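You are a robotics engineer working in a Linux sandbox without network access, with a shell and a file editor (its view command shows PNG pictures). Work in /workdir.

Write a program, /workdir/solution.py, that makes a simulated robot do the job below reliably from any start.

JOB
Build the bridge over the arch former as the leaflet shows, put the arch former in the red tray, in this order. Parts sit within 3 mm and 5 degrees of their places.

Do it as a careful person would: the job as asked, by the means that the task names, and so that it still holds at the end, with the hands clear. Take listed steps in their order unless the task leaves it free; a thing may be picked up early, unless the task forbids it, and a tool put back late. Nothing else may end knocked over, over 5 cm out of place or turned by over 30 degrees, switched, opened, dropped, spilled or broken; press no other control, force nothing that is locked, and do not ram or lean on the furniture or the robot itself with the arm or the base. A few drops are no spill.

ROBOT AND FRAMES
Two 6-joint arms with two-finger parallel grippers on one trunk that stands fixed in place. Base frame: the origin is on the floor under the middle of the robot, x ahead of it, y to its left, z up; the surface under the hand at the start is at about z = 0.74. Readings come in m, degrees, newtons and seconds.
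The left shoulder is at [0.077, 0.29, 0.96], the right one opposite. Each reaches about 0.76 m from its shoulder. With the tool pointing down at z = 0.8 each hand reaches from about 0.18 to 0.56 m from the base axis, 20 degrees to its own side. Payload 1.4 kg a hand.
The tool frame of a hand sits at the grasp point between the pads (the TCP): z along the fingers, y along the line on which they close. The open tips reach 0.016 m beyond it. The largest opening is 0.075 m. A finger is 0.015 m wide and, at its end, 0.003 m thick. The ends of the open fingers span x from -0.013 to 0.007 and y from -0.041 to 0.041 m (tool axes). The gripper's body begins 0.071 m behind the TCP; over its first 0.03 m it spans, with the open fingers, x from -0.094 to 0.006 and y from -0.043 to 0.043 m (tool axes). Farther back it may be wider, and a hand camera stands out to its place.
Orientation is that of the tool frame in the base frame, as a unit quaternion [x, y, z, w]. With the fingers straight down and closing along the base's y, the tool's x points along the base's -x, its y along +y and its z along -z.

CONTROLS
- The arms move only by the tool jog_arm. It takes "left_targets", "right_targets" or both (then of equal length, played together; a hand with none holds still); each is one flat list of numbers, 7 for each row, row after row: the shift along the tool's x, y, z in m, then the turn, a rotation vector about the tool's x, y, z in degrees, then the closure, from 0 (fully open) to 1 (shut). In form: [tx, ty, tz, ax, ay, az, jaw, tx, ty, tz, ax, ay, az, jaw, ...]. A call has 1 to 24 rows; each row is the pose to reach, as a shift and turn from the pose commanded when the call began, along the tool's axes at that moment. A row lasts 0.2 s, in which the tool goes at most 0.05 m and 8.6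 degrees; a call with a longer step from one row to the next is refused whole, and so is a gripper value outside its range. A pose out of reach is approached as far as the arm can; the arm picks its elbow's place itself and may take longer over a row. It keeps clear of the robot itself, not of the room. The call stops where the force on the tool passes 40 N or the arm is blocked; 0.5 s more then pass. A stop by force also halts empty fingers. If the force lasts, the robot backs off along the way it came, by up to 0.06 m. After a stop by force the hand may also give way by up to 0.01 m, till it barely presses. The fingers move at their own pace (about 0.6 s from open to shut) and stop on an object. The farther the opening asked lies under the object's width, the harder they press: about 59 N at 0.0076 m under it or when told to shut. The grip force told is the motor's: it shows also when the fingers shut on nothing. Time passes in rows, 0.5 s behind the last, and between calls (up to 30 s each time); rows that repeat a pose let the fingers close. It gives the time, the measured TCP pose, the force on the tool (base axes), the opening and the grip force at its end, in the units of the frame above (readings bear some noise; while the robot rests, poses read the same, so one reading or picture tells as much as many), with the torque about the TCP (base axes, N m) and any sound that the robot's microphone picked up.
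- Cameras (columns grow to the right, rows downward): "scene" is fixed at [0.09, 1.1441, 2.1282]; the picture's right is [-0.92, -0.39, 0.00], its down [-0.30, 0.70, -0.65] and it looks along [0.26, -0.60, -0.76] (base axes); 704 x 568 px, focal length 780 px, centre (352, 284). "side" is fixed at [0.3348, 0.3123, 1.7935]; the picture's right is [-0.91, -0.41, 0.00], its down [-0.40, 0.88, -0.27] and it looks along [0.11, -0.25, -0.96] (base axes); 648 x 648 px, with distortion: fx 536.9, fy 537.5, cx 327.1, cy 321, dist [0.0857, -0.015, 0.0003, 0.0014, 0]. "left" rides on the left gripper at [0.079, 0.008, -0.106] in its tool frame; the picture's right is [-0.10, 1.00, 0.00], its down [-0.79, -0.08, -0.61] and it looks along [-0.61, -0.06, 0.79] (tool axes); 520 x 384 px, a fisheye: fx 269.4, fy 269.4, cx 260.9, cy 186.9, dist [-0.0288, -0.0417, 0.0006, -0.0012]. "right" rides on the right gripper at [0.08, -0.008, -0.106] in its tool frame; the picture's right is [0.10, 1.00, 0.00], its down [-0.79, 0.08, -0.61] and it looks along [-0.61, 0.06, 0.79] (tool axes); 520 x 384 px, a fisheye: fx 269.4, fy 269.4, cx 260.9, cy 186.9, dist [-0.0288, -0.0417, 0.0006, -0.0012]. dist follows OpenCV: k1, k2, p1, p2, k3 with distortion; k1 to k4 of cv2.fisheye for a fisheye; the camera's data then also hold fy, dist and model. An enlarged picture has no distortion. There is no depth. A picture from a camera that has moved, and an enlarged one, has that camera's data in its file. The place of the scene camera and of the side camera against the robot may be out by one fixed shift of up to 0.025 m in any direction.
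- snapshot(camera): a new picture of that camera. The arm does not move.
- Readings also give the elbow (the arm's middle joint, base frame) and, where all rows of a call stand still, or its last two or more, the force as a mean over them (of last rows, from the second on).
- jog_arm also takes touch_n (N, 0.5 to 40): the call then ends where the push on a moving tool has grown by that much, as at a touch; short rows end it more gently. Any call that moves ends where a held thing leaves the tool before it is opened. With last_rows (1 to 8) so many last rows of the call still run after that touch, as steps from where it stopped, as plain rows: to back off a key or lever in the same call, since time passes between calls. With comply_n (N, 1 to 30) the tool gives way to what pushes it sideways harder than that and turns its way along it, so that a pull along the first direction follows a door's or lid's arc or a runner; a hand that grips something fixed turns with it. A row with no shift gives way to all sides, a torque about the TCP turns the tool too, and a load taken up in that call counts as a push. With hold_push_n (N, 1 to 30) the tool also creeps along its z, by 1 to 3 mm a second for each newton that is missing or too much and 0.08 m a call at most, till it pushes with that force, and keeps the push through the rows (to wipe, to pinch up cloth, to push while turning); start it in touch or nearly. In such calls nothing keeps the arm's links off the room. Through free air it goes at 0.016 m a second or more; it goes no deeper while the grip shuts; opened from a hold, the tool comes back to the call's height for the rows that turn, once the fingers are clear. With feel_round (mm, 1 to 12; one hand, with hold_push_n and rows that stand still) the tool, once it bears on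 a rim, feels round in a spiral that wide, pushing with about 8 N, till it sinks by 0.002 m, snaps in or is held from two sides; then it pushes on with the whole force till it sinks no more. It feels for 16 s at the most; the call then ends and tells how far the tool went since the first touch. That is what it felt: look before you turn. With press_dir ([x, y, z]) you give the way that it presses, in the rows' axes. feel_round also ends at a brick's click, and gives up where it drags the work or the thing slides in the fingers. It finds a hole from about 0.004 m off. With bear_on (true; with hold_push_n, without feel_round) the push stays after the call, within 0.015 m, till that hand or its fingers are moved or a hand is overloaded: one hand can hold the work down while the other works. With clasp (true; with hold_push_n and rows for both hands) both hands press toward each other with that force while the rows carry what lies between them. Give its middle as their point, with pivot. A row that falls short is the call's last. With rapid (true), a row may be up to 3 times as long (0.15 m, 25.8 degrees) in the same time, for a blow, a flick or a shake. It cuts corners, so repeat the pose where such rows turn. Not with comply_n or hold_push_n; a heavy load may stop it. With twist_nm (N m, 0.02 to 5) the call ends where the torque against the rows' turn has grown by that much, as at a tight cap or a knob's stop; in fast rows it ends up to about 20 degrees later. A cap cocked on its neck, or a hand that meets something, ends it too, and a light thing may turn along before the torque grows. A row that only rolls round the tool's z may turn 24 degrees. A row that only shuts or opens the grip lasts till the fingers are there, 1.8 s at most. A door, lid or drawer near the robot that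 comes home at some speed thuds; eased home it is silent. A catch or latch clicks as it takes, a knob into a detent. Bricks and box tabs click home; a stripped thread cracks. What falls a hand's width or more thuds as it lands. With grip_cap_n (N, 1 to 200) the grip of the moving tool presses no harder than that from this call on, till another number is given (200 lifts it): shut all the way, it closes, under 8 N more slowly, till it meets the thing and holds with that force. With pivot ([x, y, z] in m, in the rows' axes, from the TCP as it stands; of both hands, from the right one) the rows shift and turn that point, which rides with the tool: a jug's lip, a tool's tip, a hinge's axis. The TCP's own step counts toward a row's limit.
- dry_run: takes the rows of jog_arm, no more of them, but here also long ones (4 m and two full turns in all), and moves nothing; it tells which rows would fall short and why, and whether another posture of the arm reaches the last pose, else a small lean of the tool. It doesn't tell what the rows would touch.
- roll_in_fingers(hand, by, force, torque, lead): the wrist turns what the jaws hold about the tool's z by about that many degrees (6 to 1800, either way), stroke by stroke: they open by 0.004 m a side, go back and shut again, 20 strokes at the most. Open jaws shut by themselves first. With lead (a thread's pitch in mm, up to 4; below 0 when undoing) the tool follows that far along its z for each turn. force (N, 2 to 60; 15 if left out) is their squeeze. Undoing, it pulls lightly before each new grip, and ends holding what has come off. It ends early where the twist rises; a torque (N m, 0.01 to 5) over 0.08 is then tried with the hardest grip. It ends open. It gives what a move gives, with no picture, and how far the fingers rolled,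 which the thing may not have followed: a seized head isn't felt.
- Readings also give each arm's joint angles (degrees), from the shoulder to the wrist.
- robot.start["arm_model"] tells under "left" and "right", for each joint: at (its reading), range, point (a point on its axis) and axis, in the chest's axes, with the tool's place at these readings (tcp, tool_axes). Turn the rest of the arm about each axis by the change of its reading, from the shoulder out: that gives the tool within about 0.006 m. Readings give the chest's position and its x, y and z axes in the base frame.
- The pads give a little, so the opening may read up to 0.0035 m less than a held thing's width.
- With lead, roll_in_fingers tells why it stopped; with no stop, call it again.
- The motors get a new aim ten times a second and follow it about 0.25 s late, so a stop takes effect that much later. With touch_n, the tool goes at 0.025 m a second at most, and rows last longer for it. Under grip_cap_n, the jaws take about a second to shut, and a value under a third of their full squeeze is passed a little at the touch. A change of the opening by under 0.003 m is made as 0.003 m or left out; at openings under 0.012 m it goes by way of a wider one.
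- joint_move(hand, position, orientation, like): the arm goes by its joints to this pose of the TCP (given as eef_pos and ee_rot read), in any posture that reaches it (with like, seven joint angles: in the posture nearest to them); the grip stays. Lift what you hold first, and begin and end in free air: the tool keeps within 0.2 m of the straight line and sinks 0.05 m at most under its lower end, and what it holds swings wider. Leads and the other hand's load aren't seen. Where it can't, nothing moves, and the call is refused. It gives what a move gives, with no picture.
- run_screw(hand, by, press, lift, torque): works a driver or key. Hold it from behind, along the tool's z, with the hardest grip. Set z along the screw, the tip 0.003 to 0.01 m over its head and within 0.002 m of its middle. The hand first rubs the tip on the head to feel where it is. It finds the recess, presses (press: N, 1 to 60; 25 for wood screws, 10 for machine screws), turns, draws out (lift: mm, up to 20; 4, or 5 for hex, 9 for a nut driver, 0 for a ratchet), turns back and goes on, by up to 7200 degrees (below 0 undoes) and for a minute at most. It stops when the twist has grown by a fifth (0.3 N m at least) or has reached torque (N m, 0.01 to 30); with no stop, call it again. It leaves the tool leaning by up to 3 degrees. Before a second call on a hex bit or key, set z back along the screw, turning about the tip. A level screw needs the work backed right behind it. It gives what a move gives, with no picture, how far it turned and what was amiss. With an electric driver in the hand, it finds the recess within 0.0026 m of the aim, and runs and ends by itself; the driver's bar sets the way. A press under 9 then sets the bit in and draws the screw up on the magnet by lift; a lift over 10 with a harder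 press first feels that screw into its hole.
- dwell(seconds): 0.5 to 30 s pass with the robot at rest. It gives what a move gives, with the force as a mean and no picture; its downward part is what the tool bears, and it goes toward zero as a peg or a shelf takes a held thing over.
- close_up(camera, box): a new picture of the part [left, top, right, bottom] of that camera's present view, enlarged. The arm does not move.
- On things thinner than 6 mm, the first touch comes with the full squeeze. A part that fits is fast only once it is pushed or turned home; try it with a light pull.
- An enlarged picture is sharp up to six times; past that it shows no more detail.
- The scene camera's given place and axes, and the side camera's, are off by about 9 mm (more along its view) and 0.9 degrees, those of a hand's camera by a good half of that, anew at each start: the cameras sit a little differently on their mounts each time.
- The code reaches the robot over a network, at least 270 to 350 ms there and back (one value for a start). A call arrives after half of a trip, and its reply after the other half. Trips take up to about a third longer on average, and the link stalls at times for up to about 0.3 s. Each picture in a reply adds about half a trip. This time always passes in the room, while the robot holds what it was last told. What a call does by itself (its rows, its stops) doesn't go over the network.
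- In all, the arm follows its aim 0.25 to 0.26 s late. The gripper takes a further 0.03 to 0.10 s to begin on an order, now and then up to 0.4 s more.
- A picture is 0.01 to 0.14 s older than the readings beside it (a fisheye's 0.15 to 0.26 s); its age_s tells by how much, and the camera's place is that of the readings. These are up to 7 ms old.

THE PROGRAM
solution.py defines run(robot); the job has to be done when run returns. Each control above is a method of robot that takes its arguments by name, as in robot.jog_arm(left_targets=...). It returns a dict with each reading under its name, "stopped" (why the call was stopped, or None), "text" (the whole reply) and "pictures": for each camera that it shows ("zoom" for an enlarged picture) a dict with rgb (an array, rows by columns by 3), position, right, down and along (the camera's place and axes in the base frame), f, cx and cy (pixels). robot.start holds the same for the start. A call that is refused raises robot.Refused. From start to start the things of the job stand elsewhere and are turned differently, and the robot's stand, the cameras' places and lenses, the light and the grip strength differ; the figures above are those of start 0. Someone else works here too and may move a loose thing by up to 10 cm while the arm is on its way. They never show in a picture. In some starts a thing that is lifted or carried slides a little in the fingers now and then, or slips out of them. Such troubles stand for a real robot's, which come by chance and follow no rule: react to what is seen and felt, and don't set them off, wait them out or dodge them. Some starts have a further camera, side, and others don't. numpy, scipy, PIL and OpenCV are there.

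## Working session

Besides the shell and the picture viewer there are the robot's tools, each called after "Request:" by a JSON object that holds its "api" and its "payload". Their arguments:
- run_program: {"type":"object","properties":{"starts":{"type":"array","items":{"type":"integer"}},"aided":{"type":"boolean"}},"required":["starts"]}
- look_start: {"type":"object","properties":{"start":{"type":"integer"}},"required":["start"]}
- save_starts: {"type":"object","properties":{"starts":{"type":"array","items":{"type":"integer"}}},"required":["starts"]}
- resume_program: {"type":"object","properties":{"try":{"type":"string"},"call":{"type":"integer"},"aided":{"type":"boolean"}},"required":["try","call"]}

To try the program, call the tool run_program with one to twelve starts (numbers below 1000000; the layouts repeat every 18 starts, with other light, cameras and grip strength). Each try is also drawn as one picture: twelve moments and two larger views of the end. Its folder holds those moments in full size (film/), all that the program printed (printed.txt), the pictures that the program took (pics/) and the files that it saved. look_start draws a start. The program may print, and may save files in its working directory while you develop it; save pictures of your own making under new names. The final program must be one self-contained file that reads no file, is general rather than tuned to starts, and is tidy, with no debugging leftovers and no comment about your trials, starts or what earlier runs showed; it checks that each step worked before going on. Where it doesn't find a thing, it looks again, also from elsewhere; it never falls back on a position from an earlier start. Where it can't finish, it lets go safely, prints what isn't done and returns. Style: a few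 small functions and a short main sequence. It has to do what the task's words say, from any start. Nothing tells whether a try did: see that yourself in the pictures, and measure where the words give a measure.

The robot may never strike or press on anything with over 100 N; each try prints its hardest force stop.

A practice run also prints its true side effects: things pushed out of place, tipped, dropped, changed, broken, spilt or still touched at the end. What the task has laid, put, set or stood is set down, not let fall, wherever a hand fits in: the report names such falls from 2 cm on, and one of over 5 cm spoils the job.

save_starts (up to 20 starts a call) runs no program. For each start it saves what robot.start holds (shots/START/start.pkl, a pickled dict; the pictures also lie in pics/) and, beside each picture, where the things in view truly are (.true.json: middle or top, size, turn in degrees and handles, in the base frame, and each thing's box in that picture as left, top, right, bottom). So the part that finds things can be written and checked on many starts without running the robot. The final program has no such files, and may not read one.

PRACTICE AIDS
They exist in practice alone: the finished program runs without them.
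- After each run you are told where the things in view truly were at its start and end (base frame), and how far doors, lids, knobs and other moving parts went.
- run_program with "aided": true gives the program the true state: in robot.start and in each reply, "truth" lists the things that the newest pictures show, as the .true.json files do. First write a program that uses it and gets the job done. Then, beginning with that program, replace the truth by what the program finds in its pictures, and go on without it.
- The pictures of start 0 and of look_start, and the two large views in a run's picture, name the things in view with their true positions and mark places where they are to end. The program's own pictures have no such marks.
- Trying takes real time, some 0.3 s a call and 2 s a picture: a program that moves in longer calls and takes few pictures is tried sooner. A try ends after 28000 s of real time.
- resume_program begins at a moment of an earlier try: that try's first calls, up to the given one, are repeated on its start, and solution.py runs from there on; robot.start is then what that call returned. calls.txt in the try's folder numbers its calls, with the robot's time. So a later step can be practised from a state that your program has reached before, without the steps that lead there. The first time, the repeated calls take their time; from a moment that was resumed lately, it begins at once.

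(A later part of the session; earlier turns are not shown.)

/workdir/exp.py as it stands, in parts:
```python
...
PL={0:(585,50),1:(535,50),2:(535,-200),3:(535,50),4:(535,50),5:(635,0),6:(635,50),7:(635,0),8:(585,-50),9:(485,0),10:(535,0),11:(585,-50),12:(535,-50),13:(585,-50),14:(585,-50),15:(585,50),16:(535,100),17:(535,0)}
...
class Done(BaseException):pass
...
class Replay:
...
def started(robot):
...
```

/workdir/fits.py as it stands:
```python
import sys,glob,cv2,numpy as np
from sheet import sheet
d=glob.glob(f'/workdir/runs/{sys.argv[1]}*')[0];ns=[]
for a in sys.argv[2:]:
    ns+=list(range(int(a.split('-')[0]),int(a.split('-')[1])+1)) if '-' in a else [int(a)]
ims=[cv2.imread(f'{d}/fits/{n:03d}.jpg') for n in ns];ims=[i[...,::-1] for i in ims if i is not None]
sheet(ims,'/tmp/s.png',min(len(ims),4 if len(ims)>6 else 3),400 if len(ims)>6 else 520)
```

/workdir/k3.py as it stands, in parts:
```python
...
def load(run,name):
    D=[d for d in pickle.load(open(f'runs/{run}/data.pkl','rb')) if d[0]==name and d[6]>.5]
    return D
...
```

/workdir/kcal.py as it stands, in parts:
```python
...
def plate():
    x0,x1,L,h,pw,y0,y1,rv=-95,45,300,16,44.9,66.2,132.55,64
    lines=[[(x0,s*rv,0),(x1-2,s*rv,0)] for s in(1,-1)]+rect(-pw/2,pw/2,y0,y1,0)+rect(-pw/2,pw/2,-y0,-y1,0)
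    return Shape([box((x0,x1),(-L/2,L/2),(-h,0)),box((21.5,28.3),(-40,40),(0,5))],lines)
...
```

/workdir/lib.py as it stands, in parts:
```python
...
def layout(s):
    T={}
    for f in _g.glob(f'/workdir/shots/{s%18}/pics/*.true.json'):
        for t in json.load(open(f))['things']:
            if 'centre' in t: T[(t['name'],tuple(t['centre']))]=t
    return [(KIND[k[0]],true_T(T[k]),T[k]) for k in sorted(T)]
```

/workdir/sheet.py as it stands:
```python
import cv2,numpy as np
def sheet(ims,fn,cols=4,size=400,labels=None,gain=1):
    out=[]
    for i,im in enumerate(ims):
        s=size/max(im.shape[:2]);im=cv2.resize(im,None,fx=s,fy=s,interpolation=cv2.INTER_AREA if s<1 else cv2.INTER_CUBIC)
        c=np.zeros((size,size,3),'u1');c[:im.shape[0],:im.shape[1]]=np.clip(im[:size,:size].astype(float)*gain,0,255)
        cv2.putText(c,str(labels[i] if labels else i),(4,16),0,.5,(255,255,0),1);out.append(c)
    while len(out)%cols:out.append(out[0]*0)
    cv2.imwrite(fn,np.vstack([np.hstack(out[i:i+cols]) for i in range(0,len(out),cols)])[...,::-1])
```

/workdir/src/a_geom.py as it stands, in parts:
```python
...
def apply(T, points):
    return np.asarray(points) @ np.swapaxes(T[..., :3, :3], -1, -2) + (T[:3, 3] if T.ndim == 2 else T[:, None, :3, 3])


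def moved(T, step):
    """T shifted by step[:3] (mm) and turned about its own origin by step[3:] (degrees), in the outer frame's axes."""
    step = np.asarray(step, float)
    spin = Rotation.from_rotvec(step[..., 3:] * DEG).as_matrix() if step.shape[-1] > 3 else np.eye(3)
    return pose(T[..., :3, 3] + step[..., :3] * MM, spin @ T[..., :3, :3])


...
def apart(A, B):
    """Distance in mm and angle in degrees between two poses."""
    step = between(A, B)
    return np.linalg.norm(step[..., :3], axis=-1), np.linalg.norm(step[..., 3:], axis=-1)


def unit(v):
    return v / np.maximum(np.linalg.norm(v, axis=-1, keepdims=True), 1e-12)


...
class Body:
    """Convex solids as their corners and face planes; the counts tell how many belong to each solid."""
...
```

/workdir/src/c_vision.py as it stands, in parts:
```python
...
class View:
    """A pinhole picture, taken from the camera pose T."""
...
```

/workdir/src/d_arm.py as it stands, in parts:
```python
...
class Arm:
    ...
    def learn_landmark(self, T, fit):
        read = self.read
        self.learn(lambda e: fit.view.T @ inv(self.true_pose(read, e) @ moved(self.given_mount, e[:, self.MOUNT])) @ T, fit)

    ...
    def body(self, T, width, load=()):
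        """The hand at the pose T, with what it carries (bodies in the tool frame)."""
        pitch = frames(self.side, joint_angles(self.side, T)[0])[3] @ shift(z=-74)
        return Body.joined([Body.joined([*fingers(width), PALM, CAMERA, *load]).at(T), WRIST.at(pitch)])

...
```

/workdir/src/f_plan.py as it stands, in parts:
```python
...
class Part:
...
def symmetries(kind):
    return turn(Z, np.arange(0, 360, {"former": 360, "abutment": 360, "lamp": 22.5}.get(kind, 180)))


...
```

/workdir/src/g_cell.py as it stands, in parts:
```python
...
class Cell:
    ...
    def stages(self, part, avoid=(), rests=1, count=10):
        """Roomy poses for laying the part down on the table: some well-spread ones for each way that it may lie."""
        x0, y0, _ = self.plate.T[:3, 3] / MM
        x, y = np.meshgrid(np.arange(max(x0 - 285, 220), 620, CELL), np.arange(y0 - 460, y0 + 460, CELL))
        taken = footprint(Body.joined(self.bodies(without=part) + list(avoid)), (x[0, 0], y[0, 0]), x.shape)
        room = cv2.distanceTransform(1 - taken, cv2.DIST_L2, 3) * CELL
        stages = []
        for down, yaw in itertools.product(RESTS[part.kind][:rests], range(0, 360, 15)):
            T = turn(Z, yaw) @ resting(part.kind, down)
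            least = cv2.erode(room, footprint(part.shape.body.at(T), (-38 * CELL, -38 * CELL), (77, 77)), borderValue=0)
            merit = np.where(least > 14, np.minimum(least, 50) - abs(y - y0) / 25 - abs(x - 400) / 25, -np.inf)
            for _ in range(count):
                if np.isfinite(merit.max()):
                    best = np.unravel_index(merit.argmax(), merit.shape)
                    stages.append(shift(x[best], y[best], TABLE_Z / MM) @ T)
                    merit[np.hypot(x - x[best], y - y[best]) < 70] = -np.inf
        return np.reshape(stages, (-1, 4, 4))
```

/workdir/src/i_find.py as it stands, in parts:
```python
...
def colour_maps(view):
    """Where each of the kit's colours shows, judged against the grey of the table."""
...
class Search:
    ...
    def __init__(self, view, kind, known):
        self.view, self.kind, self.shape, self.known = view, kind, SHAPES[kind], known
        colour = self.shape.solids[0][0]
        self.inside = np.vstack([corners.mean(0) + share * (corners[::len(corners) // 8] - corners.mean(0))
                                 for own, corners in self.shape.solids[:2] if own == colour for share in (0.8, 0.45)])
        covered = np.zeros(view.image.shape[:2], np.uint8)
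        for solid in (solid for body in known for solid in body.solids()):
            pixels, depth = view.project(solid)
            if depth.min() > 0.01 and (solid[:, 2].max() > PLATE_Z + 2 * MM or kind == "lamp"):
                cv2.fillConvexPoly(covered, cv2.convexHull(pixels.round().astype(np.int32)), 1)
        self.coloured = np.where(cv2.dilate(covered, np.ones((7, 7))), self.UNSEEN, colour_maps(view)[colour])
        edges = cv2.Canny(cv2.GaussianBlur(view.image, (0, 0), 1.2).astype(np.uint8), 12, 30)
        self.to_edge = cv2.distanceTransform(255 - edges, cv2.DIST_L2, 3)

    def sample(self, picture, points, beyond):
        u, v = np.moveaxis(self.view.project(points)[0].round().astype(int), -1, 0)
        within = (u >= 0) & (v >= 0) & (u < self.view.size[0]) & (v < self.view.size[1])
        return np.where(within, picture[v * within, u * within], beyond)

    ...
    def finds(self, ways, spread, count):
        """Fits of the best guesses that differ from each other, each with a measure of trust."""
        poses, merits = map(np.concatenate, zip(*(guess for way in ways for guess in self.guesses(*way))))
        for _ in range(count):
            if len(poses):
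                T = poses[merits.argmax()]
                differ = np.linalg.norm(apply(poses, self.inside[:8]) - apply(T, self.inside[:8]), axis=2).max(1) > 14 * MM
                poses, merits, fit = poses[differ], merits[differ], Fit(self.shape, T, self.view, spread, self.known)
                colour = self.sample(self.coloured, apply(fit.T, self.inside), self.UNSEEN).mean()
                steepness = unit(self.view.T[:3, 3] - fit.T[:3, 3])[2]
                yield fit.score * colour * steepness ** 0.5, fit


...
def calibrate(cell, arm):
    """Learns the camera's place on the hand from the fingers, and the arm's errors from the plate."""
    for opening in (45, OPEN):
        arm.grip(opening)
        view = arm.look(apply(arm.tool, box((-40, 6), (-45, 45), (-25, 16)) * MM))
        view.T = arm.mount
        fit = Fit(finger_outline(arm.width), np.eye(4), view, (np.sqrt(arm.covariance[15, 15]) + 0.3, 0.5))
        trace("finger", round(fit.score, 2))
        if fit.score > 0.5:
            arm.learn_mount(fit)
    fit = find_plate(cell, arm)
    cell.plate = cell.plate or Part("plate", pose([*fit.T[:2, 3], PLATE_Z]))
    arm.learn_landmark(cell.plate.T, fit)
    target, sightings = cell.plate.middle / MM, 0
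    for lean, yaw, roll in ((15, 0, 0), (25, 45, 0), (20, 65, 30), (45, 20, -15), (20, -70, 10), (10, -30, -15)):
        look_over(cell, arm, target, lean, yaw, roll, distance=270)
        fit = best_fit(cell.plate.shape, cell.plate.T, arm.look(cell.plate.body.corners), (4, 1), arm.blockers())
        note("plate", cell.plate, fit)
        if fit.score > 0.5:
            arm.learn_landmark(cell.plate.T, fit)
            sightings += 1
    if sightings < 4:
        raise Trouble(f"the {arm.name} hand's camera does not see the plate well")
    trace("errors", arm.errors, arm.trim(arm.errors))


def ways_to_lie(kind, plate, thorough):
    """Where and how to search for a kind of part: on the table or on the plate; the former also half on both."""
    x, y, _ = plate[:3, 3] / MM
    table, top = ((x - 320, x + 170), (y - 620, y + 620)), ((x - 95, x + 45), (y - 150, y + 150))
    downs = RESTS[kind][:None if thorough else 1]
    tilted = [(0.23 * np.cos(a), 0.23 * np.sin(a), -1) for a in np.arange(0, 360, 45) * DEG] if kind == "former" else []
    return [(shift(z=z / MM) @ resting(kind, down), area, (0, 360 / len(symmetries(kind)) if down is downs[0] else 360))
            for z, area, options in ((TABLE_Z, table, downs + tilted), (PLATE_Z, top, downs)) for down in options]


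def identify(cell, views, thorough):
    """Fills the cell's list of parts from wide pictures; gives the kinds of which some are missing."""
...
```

View /tmp/s.png

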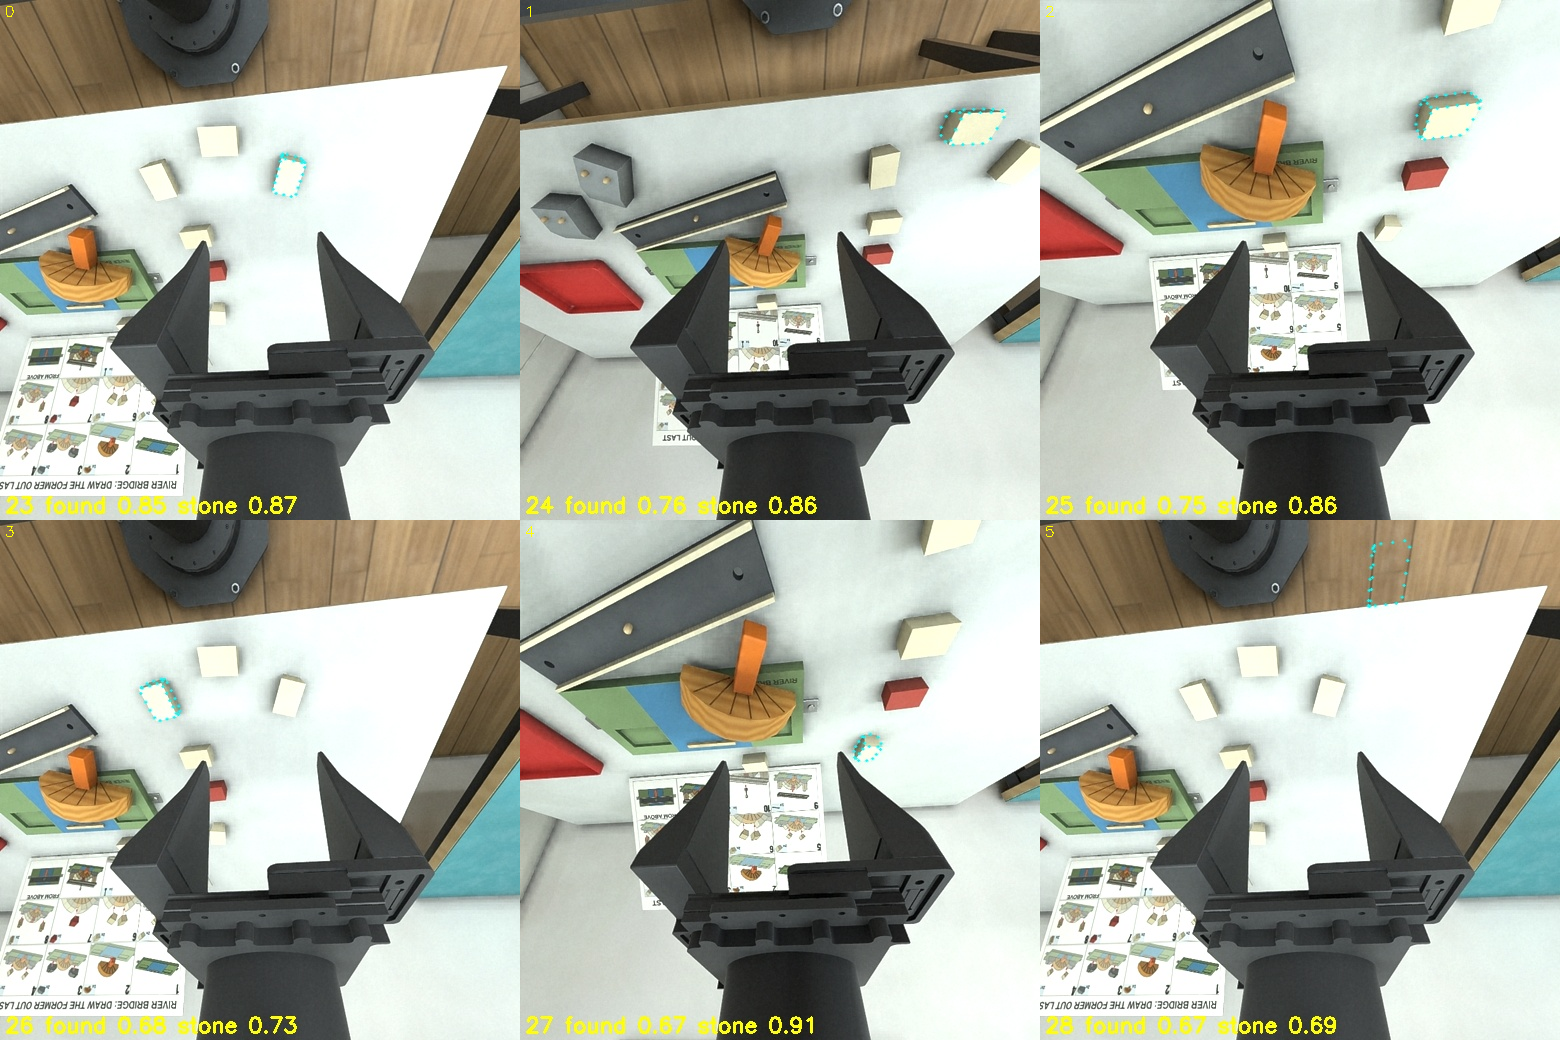

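```bash
cd /workdir; export OMP_NUM_THREADS=1 OPENBLAS_NUM_THREADS=1; cat > /tmp/a.py <<'E'
import sys;sys.path.insert(0,'/workdir')
from lib import *
from exp import PL
e,P,parts=pickle.load(open('/workdir/runs/019_start2/cell.pkl','rb'))
print([(k,((T[:2,3]-P[:2,3])*1000).round()) for k,T in parts if k=='stone'])
for s in range(18):
    L=layout(s);xs=[SHAPES[k].body.at(T).corners[:,0].min()*1000-PL[s][0] for k,T,_ in L];ys=[T[1,3]*1000-PL[s][1] for k,T,_ in L]
    d=pickle.load(open(f'/workdir/shots/{s}/start.pkl','rb'));p=d['pictures']['scene']
    im=p['rgb'].astype(float)
    # scan along x at plate y+250 for the table's edge
    o=[]
    for dy in (-400,-250,250,400,550):
        x=np.arange(100,600.);pts=np.c_[x,x*0+PL[s][1]+dy,x*0+740]/1000
        c=(pts-p['position'])@np.array([p['right'],p['down'],p['along']]).T;uv=(c[:,:2]/c[:,2:]*p['f']+[p['cx'],p['cy']]).round().astype(int)
        ok=(uv>=0).all(1)&(uv<im.shape[1::-1]).all(1);uv=uv*ok[:,None];v=im[uv[:,1],uv[:,0]];pale=ok&(v.min(1)>0.8*v.max(1))&(v[:,1]>0.75*np.percentile(v[:,1],80))
        run=np.convolve(pale,np.ones(15),'valid')==15
        o.append(int(x[run.argmax()]-PL[s][0]) if run.any() else None)
    print(s,PL[s],round(min(xs)),round(min(ys)),round(max(ys)),o)
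E
python3 /tmp/a.py
```

```text
[('stone', array([-203.,  418.])), ('stone', array([-252.,  335.])), ('stone', array([-120.,  272.])), ('stone', array([-213.,  251.])), ('stone', array([ 76., 264.])), ('stone', array([-314.,  478.]))]
0 (585, 50) -280 -433 456 [-364, -395, -319, -318, -318]
1 (535, 50) -267 -356 365 [-425, -425, -288, -315, None]
2 (535, -200) -282 -437 416 [-435, -404, -286, -286, None]
3 (535, 50) -248 -476 420 [-399, -299, -295, -295, None]
4 (535, 50) -296 -419 466 [-215, -295, -295, -287, -285]
5 (635, 0) -276 -468 419 [-289, -289, -291, -292, None]
6 (635, 50) -290 -395 476 [-313, -297, -312, -312, -312]
7 (635, 0) -287 -428 506 [-535, -531, -308, -308, -308]
8 (585, -50) -257 -416 515 [-402, -404, -178, -228, -275]
9 (485, 0) -275 -446 467 [-257, -385, -308, -306, -303]
10 (535, 0) -272 -439 499 [-311, -310, -305, -303, -302]
11 (585, -50) -279 -403 444 [-480, -481, -285, -284, -283]
12 (535, -50) -276 -436 413 [-396, -398, -285, -287, -287]
13 (585, -50) -263 -475 350 [-292, -413, -485, -131, None]
14 (585, -50) -281 -466 449 [-435, -420, -220, -231, None]
15 (585, 50) -288 -417 459 [-299, -299, -300, -299, -300]
16 (535, 100) -294 -395 305 [-314, -280, -316, -315, -317]
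17 (535, 0) -254 -450 439 [-307, -310, -314, -315, -317]
```

```bash
cd /workdir; python3 fits.py 019_start2 2 3 5 7 15 16
```

```text
(no output)
```

View /tmp/s.png

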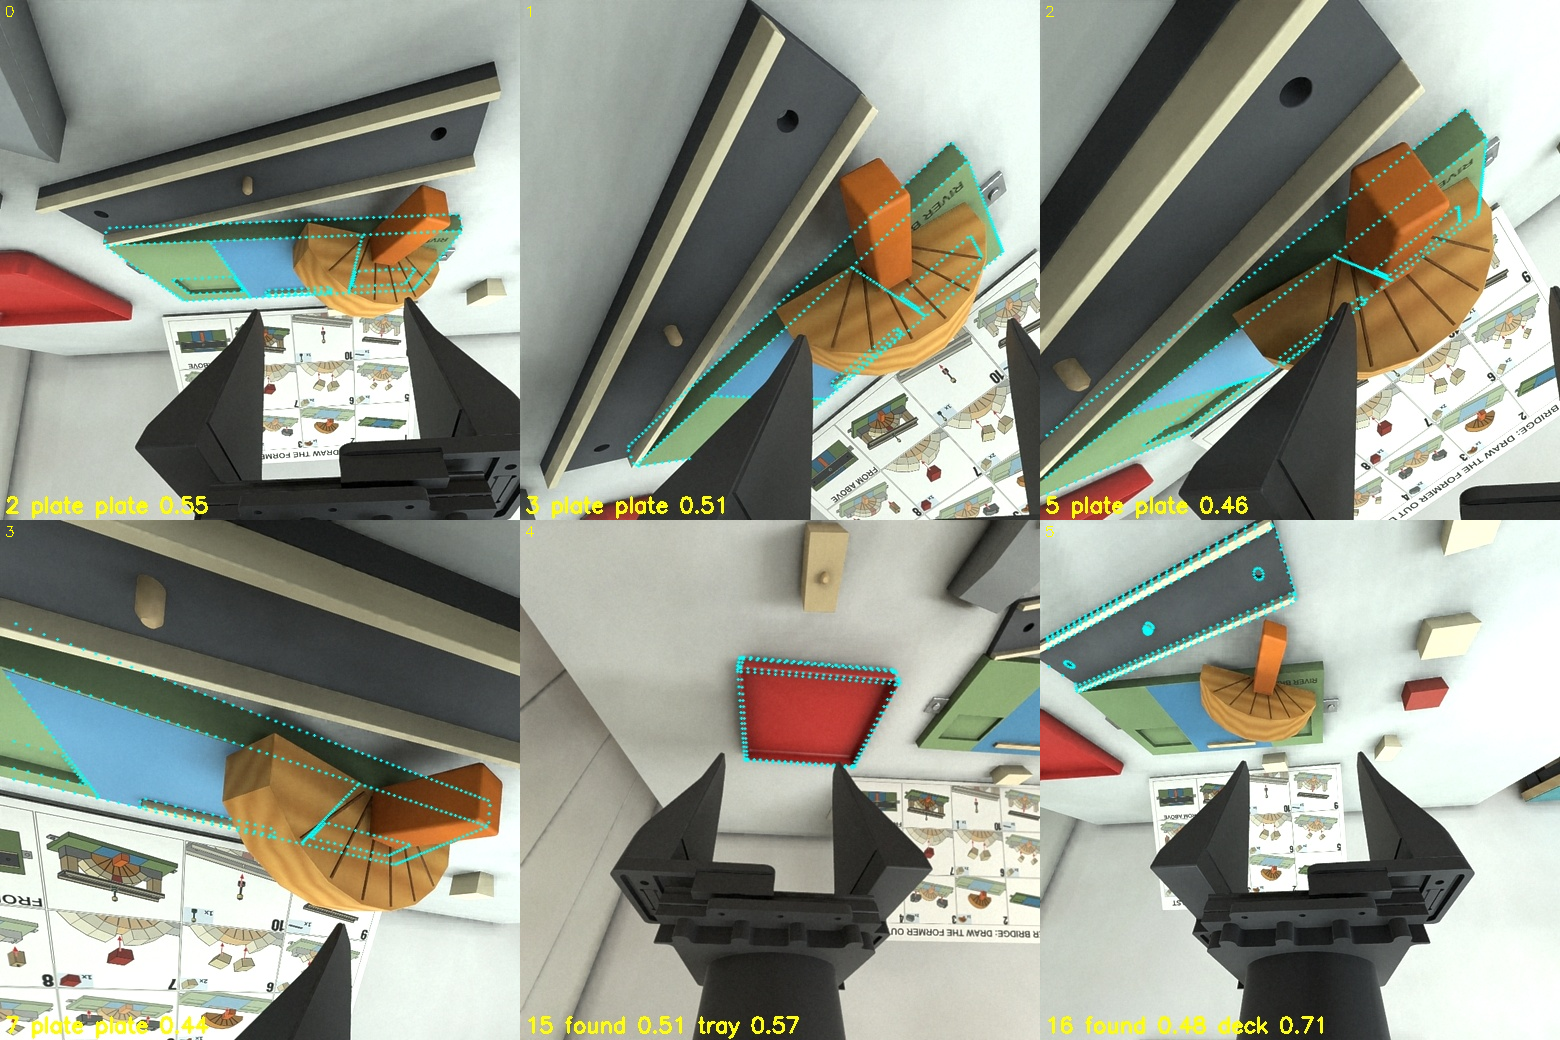

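```bash
cd /workdir; export OMP_NUM_THREADS=1 OPENBLAS_NUM_THREADS=1; python3 - <<'E'
import re
p='src/i_find.py';s=open(p).read()
s=s.replace('''                steepness = unit(self.view.T[:3, 3] - fit.T[:3, 3])[2]
                yield fit.score * colour * steepness ** 0.5, fit''','''                beside = apply(fit.T, 3 * self.inside[:8] - 2 * self.shape.middle)
                on_floor = (self.sample(self.wood, beside, 0) == 1).mean()
                steepness = unit(self.view.T[:3, 3] - fit.T[:3, 3])[2]
                yield fit.score * colour * min(1, 1.3 - on_floor) * steepness ** 0.5, fit''')
s=s.replace('''        self.coloured = np.where(cv2.dilate(covered, np.ones((7, 7))), self.UNSEEN, colour_maps(view)[colour])
''','''        maps, covered = colour_maps(view), cv2.dilate(covered, np.ones((7, 7)))
        self.coloured = np.where(covered, self.UNSEEN, maps[colour])
        self.wood = (maps["tan"] | maps["orange"]) & (covered == 0) & (colour in ("tan", "orange"))
''')
s=s.replace("((x - 320, x + 170)","((x - 300, x + 170)")
s=s.replace('''        if fit.score > 0.5:
            arm.learn_landmark(cell.plate.T, fit)
            sightings += 1
    if sightings < 4:''','''        if fit.score > 0.38:
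            arm.learn_landmark(cell.plate.T, fit)
            sightings += 1
    if sightings < 3:''')
open(p,'w').write(s)
p='src/g_cell.py';s=open(p).read()
s=s.replace("max(x0 - 285, 220)","max(x0 - 280, 220)")
open(p,'w').write(s)
E
cat > /tmp/r.py <<'E'
import sys;sys.path.insert(0,'/workdir')
import exp
from exp import *
for r in sys.argv[1:]:
    t=time.time()
    try: started(Replay(r))
    except Done as e: print('done',e)
    print(time.time()-t)
E
python3 /tmp/r.py 019_start2 019_start7 | grep -E 'found|SURV|MISS|done|^[0-9]' | sed -E 's/ +/ /g; s/\[ ?-?[0-9]+\.[^]]*\]$//' | cut -c1-250
```

```text
[12] #1 found plate 0.76 233 
[39] #8 found plate 0.75 225 
[81] #15 found 0.51 tray 0.57 289 
[81] #16 found 0.48 deck 0.72 395 
[81] #17 found 0.71 former 0.84 91 
[81] #18 found 0.62 abutment 0.72 129 
[81] #19 found 0.59 abutment 0.65 145 
[81] #20 found 0.66 pier 0.67 97 
[81] #21 found 0.57 pier 0.67 85 
[81] #22 found 0.77 keystone 0.85 38 
[81] #23 found 0.85 stone 0.87 29 
[81] #24 found 0.77 stone 0.86 33 
[81] #25 found 0.75 stone 0.86 39 
[81] #26 found 0.68 stone 0.73 35 
[81] #27 found 0.67 stone 0.86 26 
[81] #28 found 0.67 stone 0.91 26 
[81] #29 found 0.50 lamp 0.66 83 
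[81] SURVEY plate [ 530. -201.] trim [-18. 1. 7.] [ 4. -6. -2.] tray 7/1 deck 1/1 form 3/1 abut 1/0 abut 3/0 pier 6/0 pier 4/0 keys 2/0 ston 1/0 ston 1/1 ston 1/0 ston 3/0 ston 7/0 ston 3/0 lamp 9/4
21.65372610092163
[12] #30 found plate 0.84 204 
[35] #37 found plate 0.82 193 
[71] #44 found 0.49 tray 0.53 303 
[71] #45 found 0.52 deck 0.68 385 
[71] #46 found 0.67 former 0.84 75 
[71] #47 found 0.56 abutment 0.59 140 
[71] #48 found 0.53 abutment 0.56 140 
[71] #49 found 0.66 pier 0.69 112 
[71] #50 found 0.62 pier 0.62 86 
[71] #51 found 0.90 keystone 0.94 46 
[71] #52 found 0.86 stone 0.89 38 
[71] #53 found 0.82 stone 0.86 35 
[71] #54 found 0.81 stone 0.84 35 
[71] #55 found 0.76 stone 0.85 33 
[71] #56 found 0.74 stone 0.84 37 
[71] #57 found 0.71 stone 0.73 32 
[71] #58 found 0.49 lamp 0.73 88 
[71] SURVEY plate [632. 51.] trim [14. -3. -4.] [3. 6. 3.] tray 5/1 deck 2/0 form 5/12 abut 3/0 abut 1/0 pier 3/0 pier 3/0 keys 4/0 ston 1/1 ston 4/0 ston 2/0 ston 7/1 ston 2/0 ston 3/1 lamp 5/8
21.857792139053345
```

Request:
{"api": "run_program", "payload": {"starts": [72,73,75,76,77,78]}}

```text
start 72: the program ran to its end; ended at 114 s after 71 calls; force stops 0; side effects: none; picture: runs/020_start72/film.png
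truly, at the start (base frame, m): abutment block middle [0.388, -0.18, 0.764], turned 25.0 degrees; abutment block middle [0.43, -0.383, 0.764], turned -35.0 degrees; arch stone middle [0.386, 0.244, 0.753], turned -57.0 degrees; arch stone middle [0.429, 0.312, 0.753], turned -131.0 degrees; arch stone middle [0.332, 0.369, 0.753], turned -120.0 degrees; arch stone middle [0.371, 0.506, 0.753], turned -178.0 degrees; arch stone middle [0.618, 0.242, 0.753], turned 16.0 degrees; arch stone middle [0.525, 0.444, 0.753], turned 131.0 degrees; keystone middle [0.531, 0.32, 0.753], turned -64.0 degrees; bridge pier middle [0.597, -0.127, 0.772], turned 142.0 degrees; bridge pier middle [0.437, -0.256, 0.772], turned -99.0 degrees; road deck middle [0.377, 0.026, 0.749], turned 96.0 degrees; model lamp post middle [0.518, -0.144, 0.77], turned -129.0 degrees; arch former middle [0.525, 0.012, 0.786], turned 170.0 degrees; red tray top [0.59, -0.285, 0.744], turned -90.0 degrees
truly, at the end (base frame, m): abutment block middle [0.388, -0.18, 0.764], turned 25.0 degrees; abutment block middle [0.43, -0.383, 0.764], turned -35.0 degrees; arch stone middle [0.386, 0.244, 0.753], turned -57.0 degrees; arch stone middle [0.429, 0.312, 0.753], turned -131.0 degrees; arch stone middle [0.332, 0.369, 0.753], turned -120.0 degrees; arch stone middle [0.371, 0.506, 0.753], turned -178.0 degrees; arch stone middle [0.618, 0.242, 0.753], turned 16.0 degrees; arch stone middle [0.525, 0.444, 0.753], turned 131.0 degrees; keystone middle [0.531, 0.32, 0.753], turned -64.0 degrees; bridge pier middle [0.597, -0.127, 0.772], turned 142.0 degrees; bridge pier middle [0.437, -0.256, 0.772], turned -99.0 degrees; road deck middle [0.377, 0.026, 0.749], turned 96.0 degrees; model lamp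 post middle [0.518, -0.144, 0.77], turned -129.0 degrees; arch former middle [0.525, 0.012, 0.786], turned 170.0 degrees; red tray top [0.59, -0.285, 0.744], turned -90.0 degrees; red tray middle [0.59, -0.285, 0.752], turned -90.0 degrees

start 73: the program ran to its end; ended at 122 s after 76 calls; force stops 0; side effects: none; picture: runs/020_start73/film.png
truly, at the start (base frame, m): abutment block middle [0.347, -0.221, 0.764], turned -14.0 degrees; abutment block middle [0.307, -0.306, 0.764], turned 24.0 degrees; arch stone middle [0.387, -0.024, 0.753], turned -62.0 degrees; arch stone middle [0.388, 0.077, 0.753], turned 10.0 degrees; arch stone middle [0.334, 0.392, 0.753], turned -173.0 degrees; arch stone middle [0.379, 0.325, 0.753], turned 21.0 degrees; arch stone middle [0.608, 0.218, 0.753], turned 175.0 degrees; arch stone middle [0.341, 0.238, 0.753], turned -147.0 degrees; keystone middle [0.536, 0.415, 0.753], turned 86.0 degrees; bridge pier middle [0.396, -0.142, 0.772], turned 23.0 degrees; bridge pier middle [0.46, -0.125, 0.772], turned 9.0 degrees; road deck middle [0.316, 0.033, 0.749], turned -91.0 degrees; model lamp post middle [0.417, -0.263, 0.77], turned 70.0 degrees; arch former middle [0.533, 0.114, 0.786], turned -10.0 degrees; red tray top [0.54, -0.285, 0.744], turned -90.0 degrees; red tray middle [0.54, -0.285, 0.752], turned -90.0 degrees
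truly, at the end (base frame, m): abutment block middle [0.347, -0.221, 0.764], turned -14.0 degrees; abutment block middle [0.307, -0.306, 0.764], turned 24.0 degrees; arch stone middle [0.387, -0.024, 0.753], turned -62.0 degrees; arch stone middle [0.388, 0.077, 0.753], turned 10.0 degrees; arch stone middle [0.334, 0.392, 0.753], turned -173.0 degrees; arch stone middle [0.379, 0.325, 0.753], turned 21.0 degrees; arch stone middle [0.608, 0.218, 0.753], turned 175.0 degrees; arch stone middle [0.341, 0.238, 0.753], turned -147.0 degrees; keystone middle [0.536, 0.415, 0.753], turned 86.0 degrees; bridge pier middle [0.396, -0.142, 0.772], turned 23.0 degrees; bridge pier middle [0.46, -0.125, 0.772], turned 9.0 degrees; road deck middle [0.316, 0.033, 0.749], turned -91.0 degrees; model lamp post middle [0.417, -0.263, 0.77], turned 70.0 degrees; arch former middle [0.533, 0.114, 0.786], turned -10.0 degrees; red tray top [0.54, -0.285, 0.744], turned -90.0 degrees; red tray middle [0.54, -0.285, 0.752], turned -90.0 degrees

start 75: the program ran to its end; ended at 116 s after 74 calls; force stops 0; side effects: none; picture: runs/020_start75/film.png
truly, at the start (base frame, m): abutment block middle [0.355, -0.222, 0.764], turned -150.0 degrees; abutment block middle [0.326, -0.321, 0.764], turned 137.0 degrees; arch stone middle [0.319, 0.341, 0.753], turned 178.0 degrees; arch stone middle [0.395, 0.394, 0.753], turned -20.0 degrees; arch stone middle [0.327, 0.41, 0.753], turned -176.0 degrees; arch stone middle [0.414, 0.47, 0.753], turned -153.0 degrees; arch stone middle [0.35, 0.226, 0.753], turned -120.0 degrees; arch stone middle [0.449, 0.331, 0.753], turned 1.0 degrees; keystone middle [0.581, 0.351, 0.753], turned -142.0 degrees; bridge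 pier middle [0.435, -0.426, 0.772], turned -141.0 degrees; bridge pier middle [0.604, -0.038, 0.772], turned 50.0 degrees; road deck middle [0.367, 0.024, 0.749], turned 101.0 degrees; model lamp post middle [0.48, -0.111, 0.77], turned 53.0 degrees; arch former middle [0.579, 0.176, 0.786], turned -163.0 degrees; red tray top [0.54, -0.285, 0.744], turned -90.0 degrees; red tray middle [0.54, -0.285, 0.752], turned -90.0 degrees
truly, at the end (base frame, m): abutment block middle [0.355, -0.222, 0.764], turned -150.0 degrees; abutment block middle [0.326, -0.321, 0.764], turned 137.0 degrees; arch stone middle [0.319, 0.341, 0.753], turned 178.0 degrees; arch stone middle [0.395, 0.394, 0.753], turned -20.0 degrees; arch stone middle [0.327, 0.41, 0.753], turned -176.0 degrees; arch stone middle [0.414, 0.47, 0.753], turned -153.0 degrees; arch stone middle [0.35, 0.226, 0.753], turned -120.0 degrees; arch stone middle [0.449, 0.331, 0.753], turned 1.0 degrees; keystone middle [0.581, 0.351, 0.753], turned -142.0 degrees; bridge pier middle [0.435, -0.426, 0.772], turned -141.0 degrees; bridge pier middle [0.604, -0.038, 0.772], turned 50.0 degrees; road deck middle [0.367, 0.024, 0.749], turned 101.0 degrees; model lamp post middle [0.48, -0.111, 0.77], turned 53.0 degrees; arch former middle [0.579, 0.176, 0.786], turned -163.0 degrees; red tray top [0.54, -0.285, 0.744], turned -90.0 degrees; red tray middle [0.54, -0.285, 0.752], turned -90.0 degrees

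start 76: the program did not end by itself; ended at 119 s after 74 calls; force stops 0; side effects: none; picture: runs/020_start76/film.png
truly, at the start (base frame, m): abutment block middle [0.363, -0.128, 0.764], turned -114.0 degrees; abutment block middle [0.309, -0.369, 0.764], turned 76.0 degrees; arch stone middle [0.329, 0.342, 0.753], turned -24.0 degrees; arch stone middle [0.452, 0.279, 0.753], turned -67.0 degrees; arch stone middle [0.285, 0.516, 0.753], turned -150.0 degrees; arch stone middle [0.263, 0.302, 0.753], turned -28.0 degrees; arch stone middle [0.479, 0.404, 0.753], turned -36.0 degrees; arch stone middle [0.401, 0.413, 0.753], turned 125.0 degrees; keystone middle [0.387, 0.325, 0.753], turned 7.0 degrees; bridge pier middle [0.396, -0.24, 0.772], turned 46.0 degrees; bridge pier middle [0.468, -0.132, 0.772], turned -5.0 degrees; road deck middle [0.343, 0.089, 0.749], turned -94.0 degrees; model lamp post middle [0.339, -0.271, 0.77], turned 105.0 degrees; arch former middle [0.56, -0.086, 0.786], turned 89.0 degrees; red tray top [0.54, -0.285, 0.744], turned -90.0 degrees; red tray middle [0.54, -0.285, 0.752], turned -90.0 degrees
truly, at the end (base frame, m): abutment block middle [0.363, -0.128, 0.764], turned -114.0 degrees; abutment block middle [0.309, -0.369, 0.764], turned 76.0 degrees; arch stone middle [0.329, 0.342, 0.753], turned -24.0 degrees; arch stone middle [0.452, 0.279, 0.753], turned -67.0 degrees; arch stone middle [0.285, 0.516, 0.753], turned -150.0 degrees; arch stone middle [0.263, 0.302, 0.753], turned -28.0 degrees; arch stone middle [0.479, 0.404, 0.753], turned -36.0 degrees; arch stone middle [0.401, 0.413, 0.753], turned 125.0 degrees; keystone middle [0.387, 0.325, 0.753], turned 7.0 degrees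; bridge pier middle [0.396, -0.24, 0.772], turned 46.0 degrees; bridge pier middle [0.468, -0.132, 0.772], turned -5.0 degrees; road deck middle [0.343, 0.089, 0.749], turned -94.0 degrees; model lamp post middle [0.339, -0.271, 0.77], turned 105.0 degrees; arch former middle [0.56, -0.086, 0.786], turned 89.0 degrees; red tray top [0.54, -0.285, 0.744], turned -90.0 degrees; red tray middle [0.54, -0.285, 0.752], turned -90.0 degrees

start 77: the program did not end by itself; ended at 121 s after 77 calls; force stops 0; side effects: none; picture: runs/020_start77/film.png
truly, at the start (base frame, m): abutment block middle [0.422, -0.468, 0.764], turned 63.0 degrees; abutment block middle [0.471, -0.243, 0.764], turned 75.0 degrees; arch stone middle [0.533, 0.367, 0.753], turned -164.0 degrees; arch stone middle [0.4, 0.419, 0.753], turned -8.0 degrees; arch stone middle [0.616, 0.326, 0.753], turned 81.0 degrees; arch stone middle [0.472, 0.179, 0.753], turned 16.0 degrees; arch stone middle [0.462, 0.016, 0.753], turned -3.0 degrees; arch stone middle [0.492, 0.253, 0.753], turned -128.0 degrees; keystone middle [0.632, 0.261, 0.753], turned 64.0 degrees; bridge pier middle [0.494, -0.165, 0.772], turned -155.0 degrees; bridge pier middle [0.452, -0.382, 0.772], turned -173.0 degrees; road deck middle [0.394, -0.009, 0.749], turned -86.0 degrees; model lamp post middle [0.456, -0.089, 0.77], turned 35.0 degrees; arch former middle [0.675, -0.164, 0.784], turned -168.0 degrees; red tray top [0.64, -0.335, 0.744], turned -90.0 degrees; red tray middle [0.64, -0.335, 0.752], turned -90.0 degrees
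truly, at the end (base frame, m): abutment block middle [0.422, -0.468, 0.764], turned 63.0 degrees; abutment block middle [0.471, -0.243, 0.764], turned 75.0 degrees; arch stone middle [0.533, 0.367, 0.753], turned -164.0 degrees; arch stone middle [0.4, 0.419, 0.753], turned -8.0 degrees; arch stone middle [0.616, 0.326, 0.753], turned 81.0 degrees; arch stone middle [0.472, 0.179, 0.753], turned 16.0 degrees; arch stone middle [0.462, 0.016, 0.753], turned -3.0 degrees; arch stone middle [0.492, 0.253, 0.753], turned -128.0 degrees; keystone middle [0.632, 0.261, 0.753], turned 64.0 degrees; bridge pier middle [0.494, -0.165, 0.772], turned -155.0 degrees; bridge pier middle [0.452, -0.382, 0.772], turned -173.0 degrees; road deck middle [0.394, -0.009, 0.749], turned -86.0 degrees; model lamp post middle [0.456, -0.089, 0.77], turned 35.0 degrees; arch former middle [0.675, -0.164, 0.784], turned -168.0 degrees; red tray top [0.64, -0.335, 0.744], turned -90.0 degrees

start 78: the program did not end by itself; ended at 121 s after 71 calls; force stops 0; side effects: none; picture: runs/020_start78/film.png
truly, at the start (base frame, m): abutment block middle [0.37, -0.19, 0.764], turned 85.0 degrees; abutment block middle [0.471, -0.2, 0.764], turned 140.0 degrees; arch stone middle [0.421, 0.291, 0.753], turned 106.0 degrees; arch stone middle [0.521, 0.45, 0.753], turned 93.0 degrees; arch stone middle [0.39, 0.219, 0.753], turned -32.0 degrees; arch stone middle [0.445, 0.526, 0.753], turned 87.0 degrees; arch stone middle [0.446, 0.382, 0.753], turned 6.0 degrees; arch stone middle [0.641, 0.311, 0.753], turned -11.0 degrees; keystone middle [0.572, 0.279, 0.753], turned -105.0 degrees; bridge pier middle [0.485, -0.097, 0.772], turned 22.0 degrees;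 bridge pier middle [0.699, -0.036, 0.772], turned 95.0 degrees; road deck middle [0.472, 0.09, 0.749], turned -85.0 degrees; model lamp post middle [0.43, -0.345, 0.77], turned 14.0 degrees; arch former middle [0.616, 0.145, 0.786], turned -13.0 degrees; red tray top [0.64, -0.285, 0.744], turned -90.0 degrees; red tray middle [0.64, -0.285, 0.752], turned -90.0 degrees
truly, at the end (base frame, m): abutment block middle [0.37, -0.19, 0.764], turned 85.0 degrees; abutment block middle [0.471, -0.2, 0.764], turned 140.0 degrees; arch stone middle [0.421, 0.291, 0.753], turned 106.0 degrees; arch stone middle [0.521, 0.45, 0.753], turned 93.0 degrees; arch stone middle [0.39, 0.219, 0.753], turned -32.0 degrees; arch stone middle [0.445, 0.526, 0.753], turned 87.0 degrees; arch stone middle [0.446, 0.382, 0.753], turned 6.0 degrees; arch stone middle [0.641, 0.311, 0.753], turned -11.0 degrees; keystone middle [0.572, 0.279, 0.753], turned -105.0 degrees; bridge pier middle [0.485, -0.097, 0.772], turned 22.0 degrees; bridge pier middle [0.699, -0.036, 0.772], turned 95.0 degrees; road deck middle [0.472, 0.09, 0.749], turned -85.0 degrees; model lamp post middle [0.43, -0.345, 0.77], turned 14.0 degrees; arch former middle [0.616, 0.145, 0.786], turned -13.0 degrees; red tray top [0.64, -0.285, 0.744], turned -90.0 degrees
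```

```bash
cd /workdir; for s in 72 73 75 76 77 78; do echo == $s; grep -E 'SURV|MISS|Trouble|Error' runs/020_start$s/log.txt | sed -E 's/ +/ /g' | cut -c1-260; tail -3 runs/020_start$s/printed.txt; done; tail -2 runs/020_start76/log.txt; dmesg 2>/dev/null | tail -5; free -m; df -h /workdir | tail -1
```

```text
== 72
[71] SURVEY plate [583. 52.] trim [-4. -1. 3.] [-1. 1. 5.] tray 7/1 deck 4/1 form 4/1 abut 3/0 abut 5/0 pier 6/1 pier 1/2 keys 4/0 ston 2/0 ston 3/0 ston 3/1 ston 4/1 ston 3/1 ston 1/0 lamp 6/7
== 73
[76] SURVEY plate [531. 50.] trim [20. 2. -7.] [-2. 7. 2.] tray 9/1 deck 2/1 form 5/0 abut 6/0 abut 6/1 pier 3/0 pier 2/1 keys 4/0 ston 4/0 ston 0/0 ston 2/0 ston 5/0 ston 1/0 ston 3/1 lamp 3/10
== 75
[74] SURVEY plate [530. 50.] trim [ 9. -4. -2.] [-28. -2. 6.] tray 5/1 deck 4/1 form 6/12 abut 1/0 abut 1/0 pier 1/0 pier 2/0 keys 3/0 ston 7/0 ston 1/0 ston 4/0 ston 6/1 ston 3/0 ston 1/2 lamp 2/11
== 76
== 77
== 78
[74]    #30 found 0.52 deck 0.56 351 [ -3.01  10.16   1.93   0.68 -21.68   0.46]
[74]    #31 found 0.75 former 0.87 73 [  5.75   0.17  -2.81  -1.98 -12.54   0.43]
               total        used        free      shared  buff/cache   available
Mem:            3984         239        3844          13          49        3744
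Swap:              0           0           0
/dev/vda        252G  2.7G   79G   4% /
```

```bash
cd /workdir; for s in 76 77 78; do echo == $s; ls runs/020_start$s | tr '\n' ' '; cat runs/020_start$s/printed.txt | tail -5; tail -2 runs/020_start$s/calls.txt | cut -c1-200; grep -E 'found' runs/020_start$s/log.txt | awk '{print $1,$2,$4,$5}' | tr '\n' ';'; echo; ls -l --time-style=full-iso runs/020_start$s/{log.txt,rec.pkl,calls.txt} | awk '{print $7,$9}'; done; ls -l --time-style=full-iso runs/020_start7[235]/{log.txt,rec.pkl,calls.txt} | awk '{print $7,$9}'
```

```text
== 76
calls.txt film film.png fits log.txt pics printed.txt rec.pkl solution.py 73 116.1 s close_up
74 119.1 s jog_arm
[11] #1 plate 0.79;[36] #8 plate 0.81;[74] #15 0.45 tray;[74] #16 0.75 former;[74] #17 0.67 abutment;[74] #18 0.58 abutment;[74] #19 0.65 pier;[74] #20 0.64 pier;[74] #21 0.91 keystone;[74] #22 0.82 stone;[74] #23 0.80 stone;[74] #24 0.73 stone;[74] #25 0.73 stone;[74] #26 0.73 stone;[74] #27 0.66 stone;[74] #28 0.49 lamp;[74] #29 0.50 tray;[74] #30 0.52 deck;[74] #31 0.75 former;
00:00:00.000000000 runs/020_start76/calls.txt
08:43:39.602996310 runs/020_start76/log.txt
08:43:00.546994663 runs/020_start76/rec.pkl
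== 77
calls.txt film film.png fits log.txt pics printed.txt rec.pkl solution.py 76 118.2 s close_up
77 121.3 s jog_arm
[12] #1 plate 0.84;[39] #8 plate 0.83;[77] #15 0.49 tray;[77] #16 0.47 former;[77] #17 0.57 abutment;[77] #18 0.56 abutment;[77] #19 0.64 pier;[77] #20 0.57 pier;[77] #21 0.73 keystone;[77] #22 0.77 stone;[77] #23 0.74 stone;[77] #24 0.73 stone;[77] #25 0.72 stone;[77] #26 0.71 stone;[77] #27 0.64 stone;[77] #28 0.48 lamp;[77] #29 0.50 tray;[77] #30 0.42 deck;[77] #31 0.47 former;
00:00:00.000000000 runs/020_start77/calls.txt
08:44:26.027992201 runs/020_start77/log.txt
08:43:07.006994935 runs/020_start77/rec.pkl
== 78
calls.txt film film.png fits log.txt pics printed.txt rec.pkl solution.py 70 117.3 s close_up
71 120.4 s jog_arm
[11] #1 plate 0.73;[34] #8 plate 0.76;[71] #15 0.49 tray;[71] #16 0.50 deck;[71] #17 0.77 former;[71] #18 0.66 abutment;[71] #19 0.65 abutment;[71] #20 0.52 pier;[71] #21 0.78 keystone;[71] #22 0.82 stone;[71] #23 0.81 stone;[71] #24 0.80 stone;[71] #25 0.74 stone;[71] #26 0.72 stone;[71] #27 0.69 stone;[71] #28 0.57 lamp;[71] #29 0.53 tray;[71] #30 0.59 deck;[71] #31 0.77 former;
00:00:00.000000000 runs/020_start78/calls.txt
08:43:51.684528197 runs/020_start78/log.txt
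08:43:00.391480749 runs/020_start78/rec.pkl
00:00:00.000000000 runs/020_start72/calls.txt
08:44:32.910998559 runs/020_start72/log.txt
08:43:29.182995871 runs/020_start72/rec.pkl
00:00:00.000000000 runs/020_start73/calls.txt
08:44:39.838998851 runs/020_start73/log.txt
08:43:45.014996538 runs/020_start73/rec.pkl
00:00:00.000000000 runs/020_start75/calls.txt
08:43:27.634995805 runs/020_start75/log.txt
08:42:56.447001718 runs/020_start75/rec.pkl
```

```bash
cd /workdir; export OMP_NUM_THREADS=1 OPENBLAS_NUM_THREADS=1; cat > /tmp/r2.py <<'E'
import sys;sys.path.insert(0,'/workdir')
import exp,resource
from exp import *
def grab(cell,views,thorough):
    pickle.dump(([a.errors for a in cell.arms],cell.plate.T,[(dict(rgb=v.image.astype('u1'),f=v.f,cx=v.centre[0],cy=v.centre[1]),v.T,[b.__dict__ for b in h]) for v,h in views]),open(f'/workdir/views/{exp.START}.pkl','wb'))
    raise Done()
exp.identify=grab
os.makedirs('/workdir/views',exist_ok=True)
for r in sys.argv[1:]:
    try: started(Replay(r))
    except Done as e: print('done',e,resource.getrusage(0).ru_maxrss//1024)
E
python3 /tmp/r2.py 019_start2 019_start7 020_start72 020_start73 020_start75 020_start76 020_start77 020_start78 | grep done
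cat > det.py <<'E'
# offline detector test on views/N.pkl
import sys;sys.path.insert(0,'/workdir')
import exp,resource
from exp import *
def load(s):
    e,P,vs=pickle.load(open(f'/workdir/views/{s}.pkl','rb'))
    c=Cell.__new__(Cell);c.plate=Part('plate',P);c.parts=[];c.arms=[]
    b=np.mean([x[:3] for x in e],0);b[2]=0
    return c,[(View(p,T),[Body(d['corners'],d['planes'],d['corner_counts'],d['plane_counts']) for d in h]) for p,T,h in vs],b
if __name__=='__main__':
    th='t' in sys.argv
    for s in [int(a) for a in sys.argv[1:] if a.isdigit()]:
        c,views,b=load(s);L=layout(s);o=[];tr={}
        exp.note=lambda tag,part,fit:tr.__setitem__(id(part),tag[6:])
        t=time.time();miss=exp.identify(c,views,th)
        for p in c.parts:
            d,g=min((apart(T@S,moved(p.T,-b)) for k,T,_ in L if k==p.kind for S in symmetries(k)),key=lambda e:e[0]+e[1]);o.append(f'{p.kind[:2]}{tr[id(p)][1:]}'+(f'!{d:.0f}/{g:.0f}' if d>10 or (g>4 and p.kind!='lamp') else ''))
        print(s,f'{time.time()-t:.0f}s',resource.getrusage(0).ru_maxrss//1024,'MB',*o,miss,flush=True)
E
(ulimit -v 3000000; python3 det.py 76 t 2>&1 | tail -3)
```

```text
done  215
done  218
done  218
done  218
done  218
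done  218
done  229
done  229
    return sqrt(add.reduce(s, axis=axis, keepdims=keepdims))
numpy._core._exceptions._ArrayMemoryError: Unable to allocate 11.5 MiB for an array with shape (188218, 8) and data type float64
```

```bash
cd /workdir; export OMP_NUM_THREADS=1 OPENBLAS_NUM_THREADS=1; (timeout 500 python3 det.py 76 t 2>&1 | tail -3) & python3 det.py 2 7 72 73 75 76 77 78; wait
```

```text
2 21s 1055 MB tr.51 de.48 fo.71 ab.62 ab.59 pi.66 pi.57 ke.77 st.85 st.77 st.75 st.68 st.67 st.67 la.50 []
7 16s 1055 MB tr.49 de.52 fo.67!5/12 ab.56 ab.53 pi.66 pi.62 ke.90 st.86 st.82 st.81 st.76 st.74 st.71 la.49 []
76 51s 2871 MB tr.50!21/5 de.52!55/22 fo.75 ab.57!42/180 ab.56!39/179 pi.69 pi.65 ke.93 st.87!7/5 st.86!9/6 st.81 st.75!16/75 st.75 st.73 la.51 []
72 19s 1055 MB tr.48 de.51 fo.82 ab.60 ab.51 pi.61 pi.56 ke.79 st.84 st.83 st.80 st.75 st.71 st.70 la.52 []
73 19s 1055 MB tr.48 de.57 fo.79 ab.65 ab.58 pi.67 pi.61 ke.84 st.85 st.81 st.77 st.76 st.72 st.70 la.51 []
75 17s 1055 MB tr.49 de.58 fo.69!6/12 ab.60 ab.54 pi.55 pi.55 ke.65 st.74 st.74 st.71 st.69 st.69 st.64 la.46 []
76 16s 1055 MB tr.45 fo.75 ab.67 ab.58 pi.65 pi.64 ke.91 st.82 st.80 st.73 st.73 st.73 st.66 la.49 ['deck']
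77 18s 1055 MB tr.49 fo.47!15/16 ab.57 ab.56 pi.64 pi.57 ke.73 st.77 st.74 st.73 st.72 st.71 st.64 la.48 ['deck']
78 18s 1055 MB tr.49 de.50!50/1 fo.77 ab.66 ab.65 pi.52 ke.78 st.82 st.81 st.80 st.74 st.72 st.69 la.57 ['pier']
```

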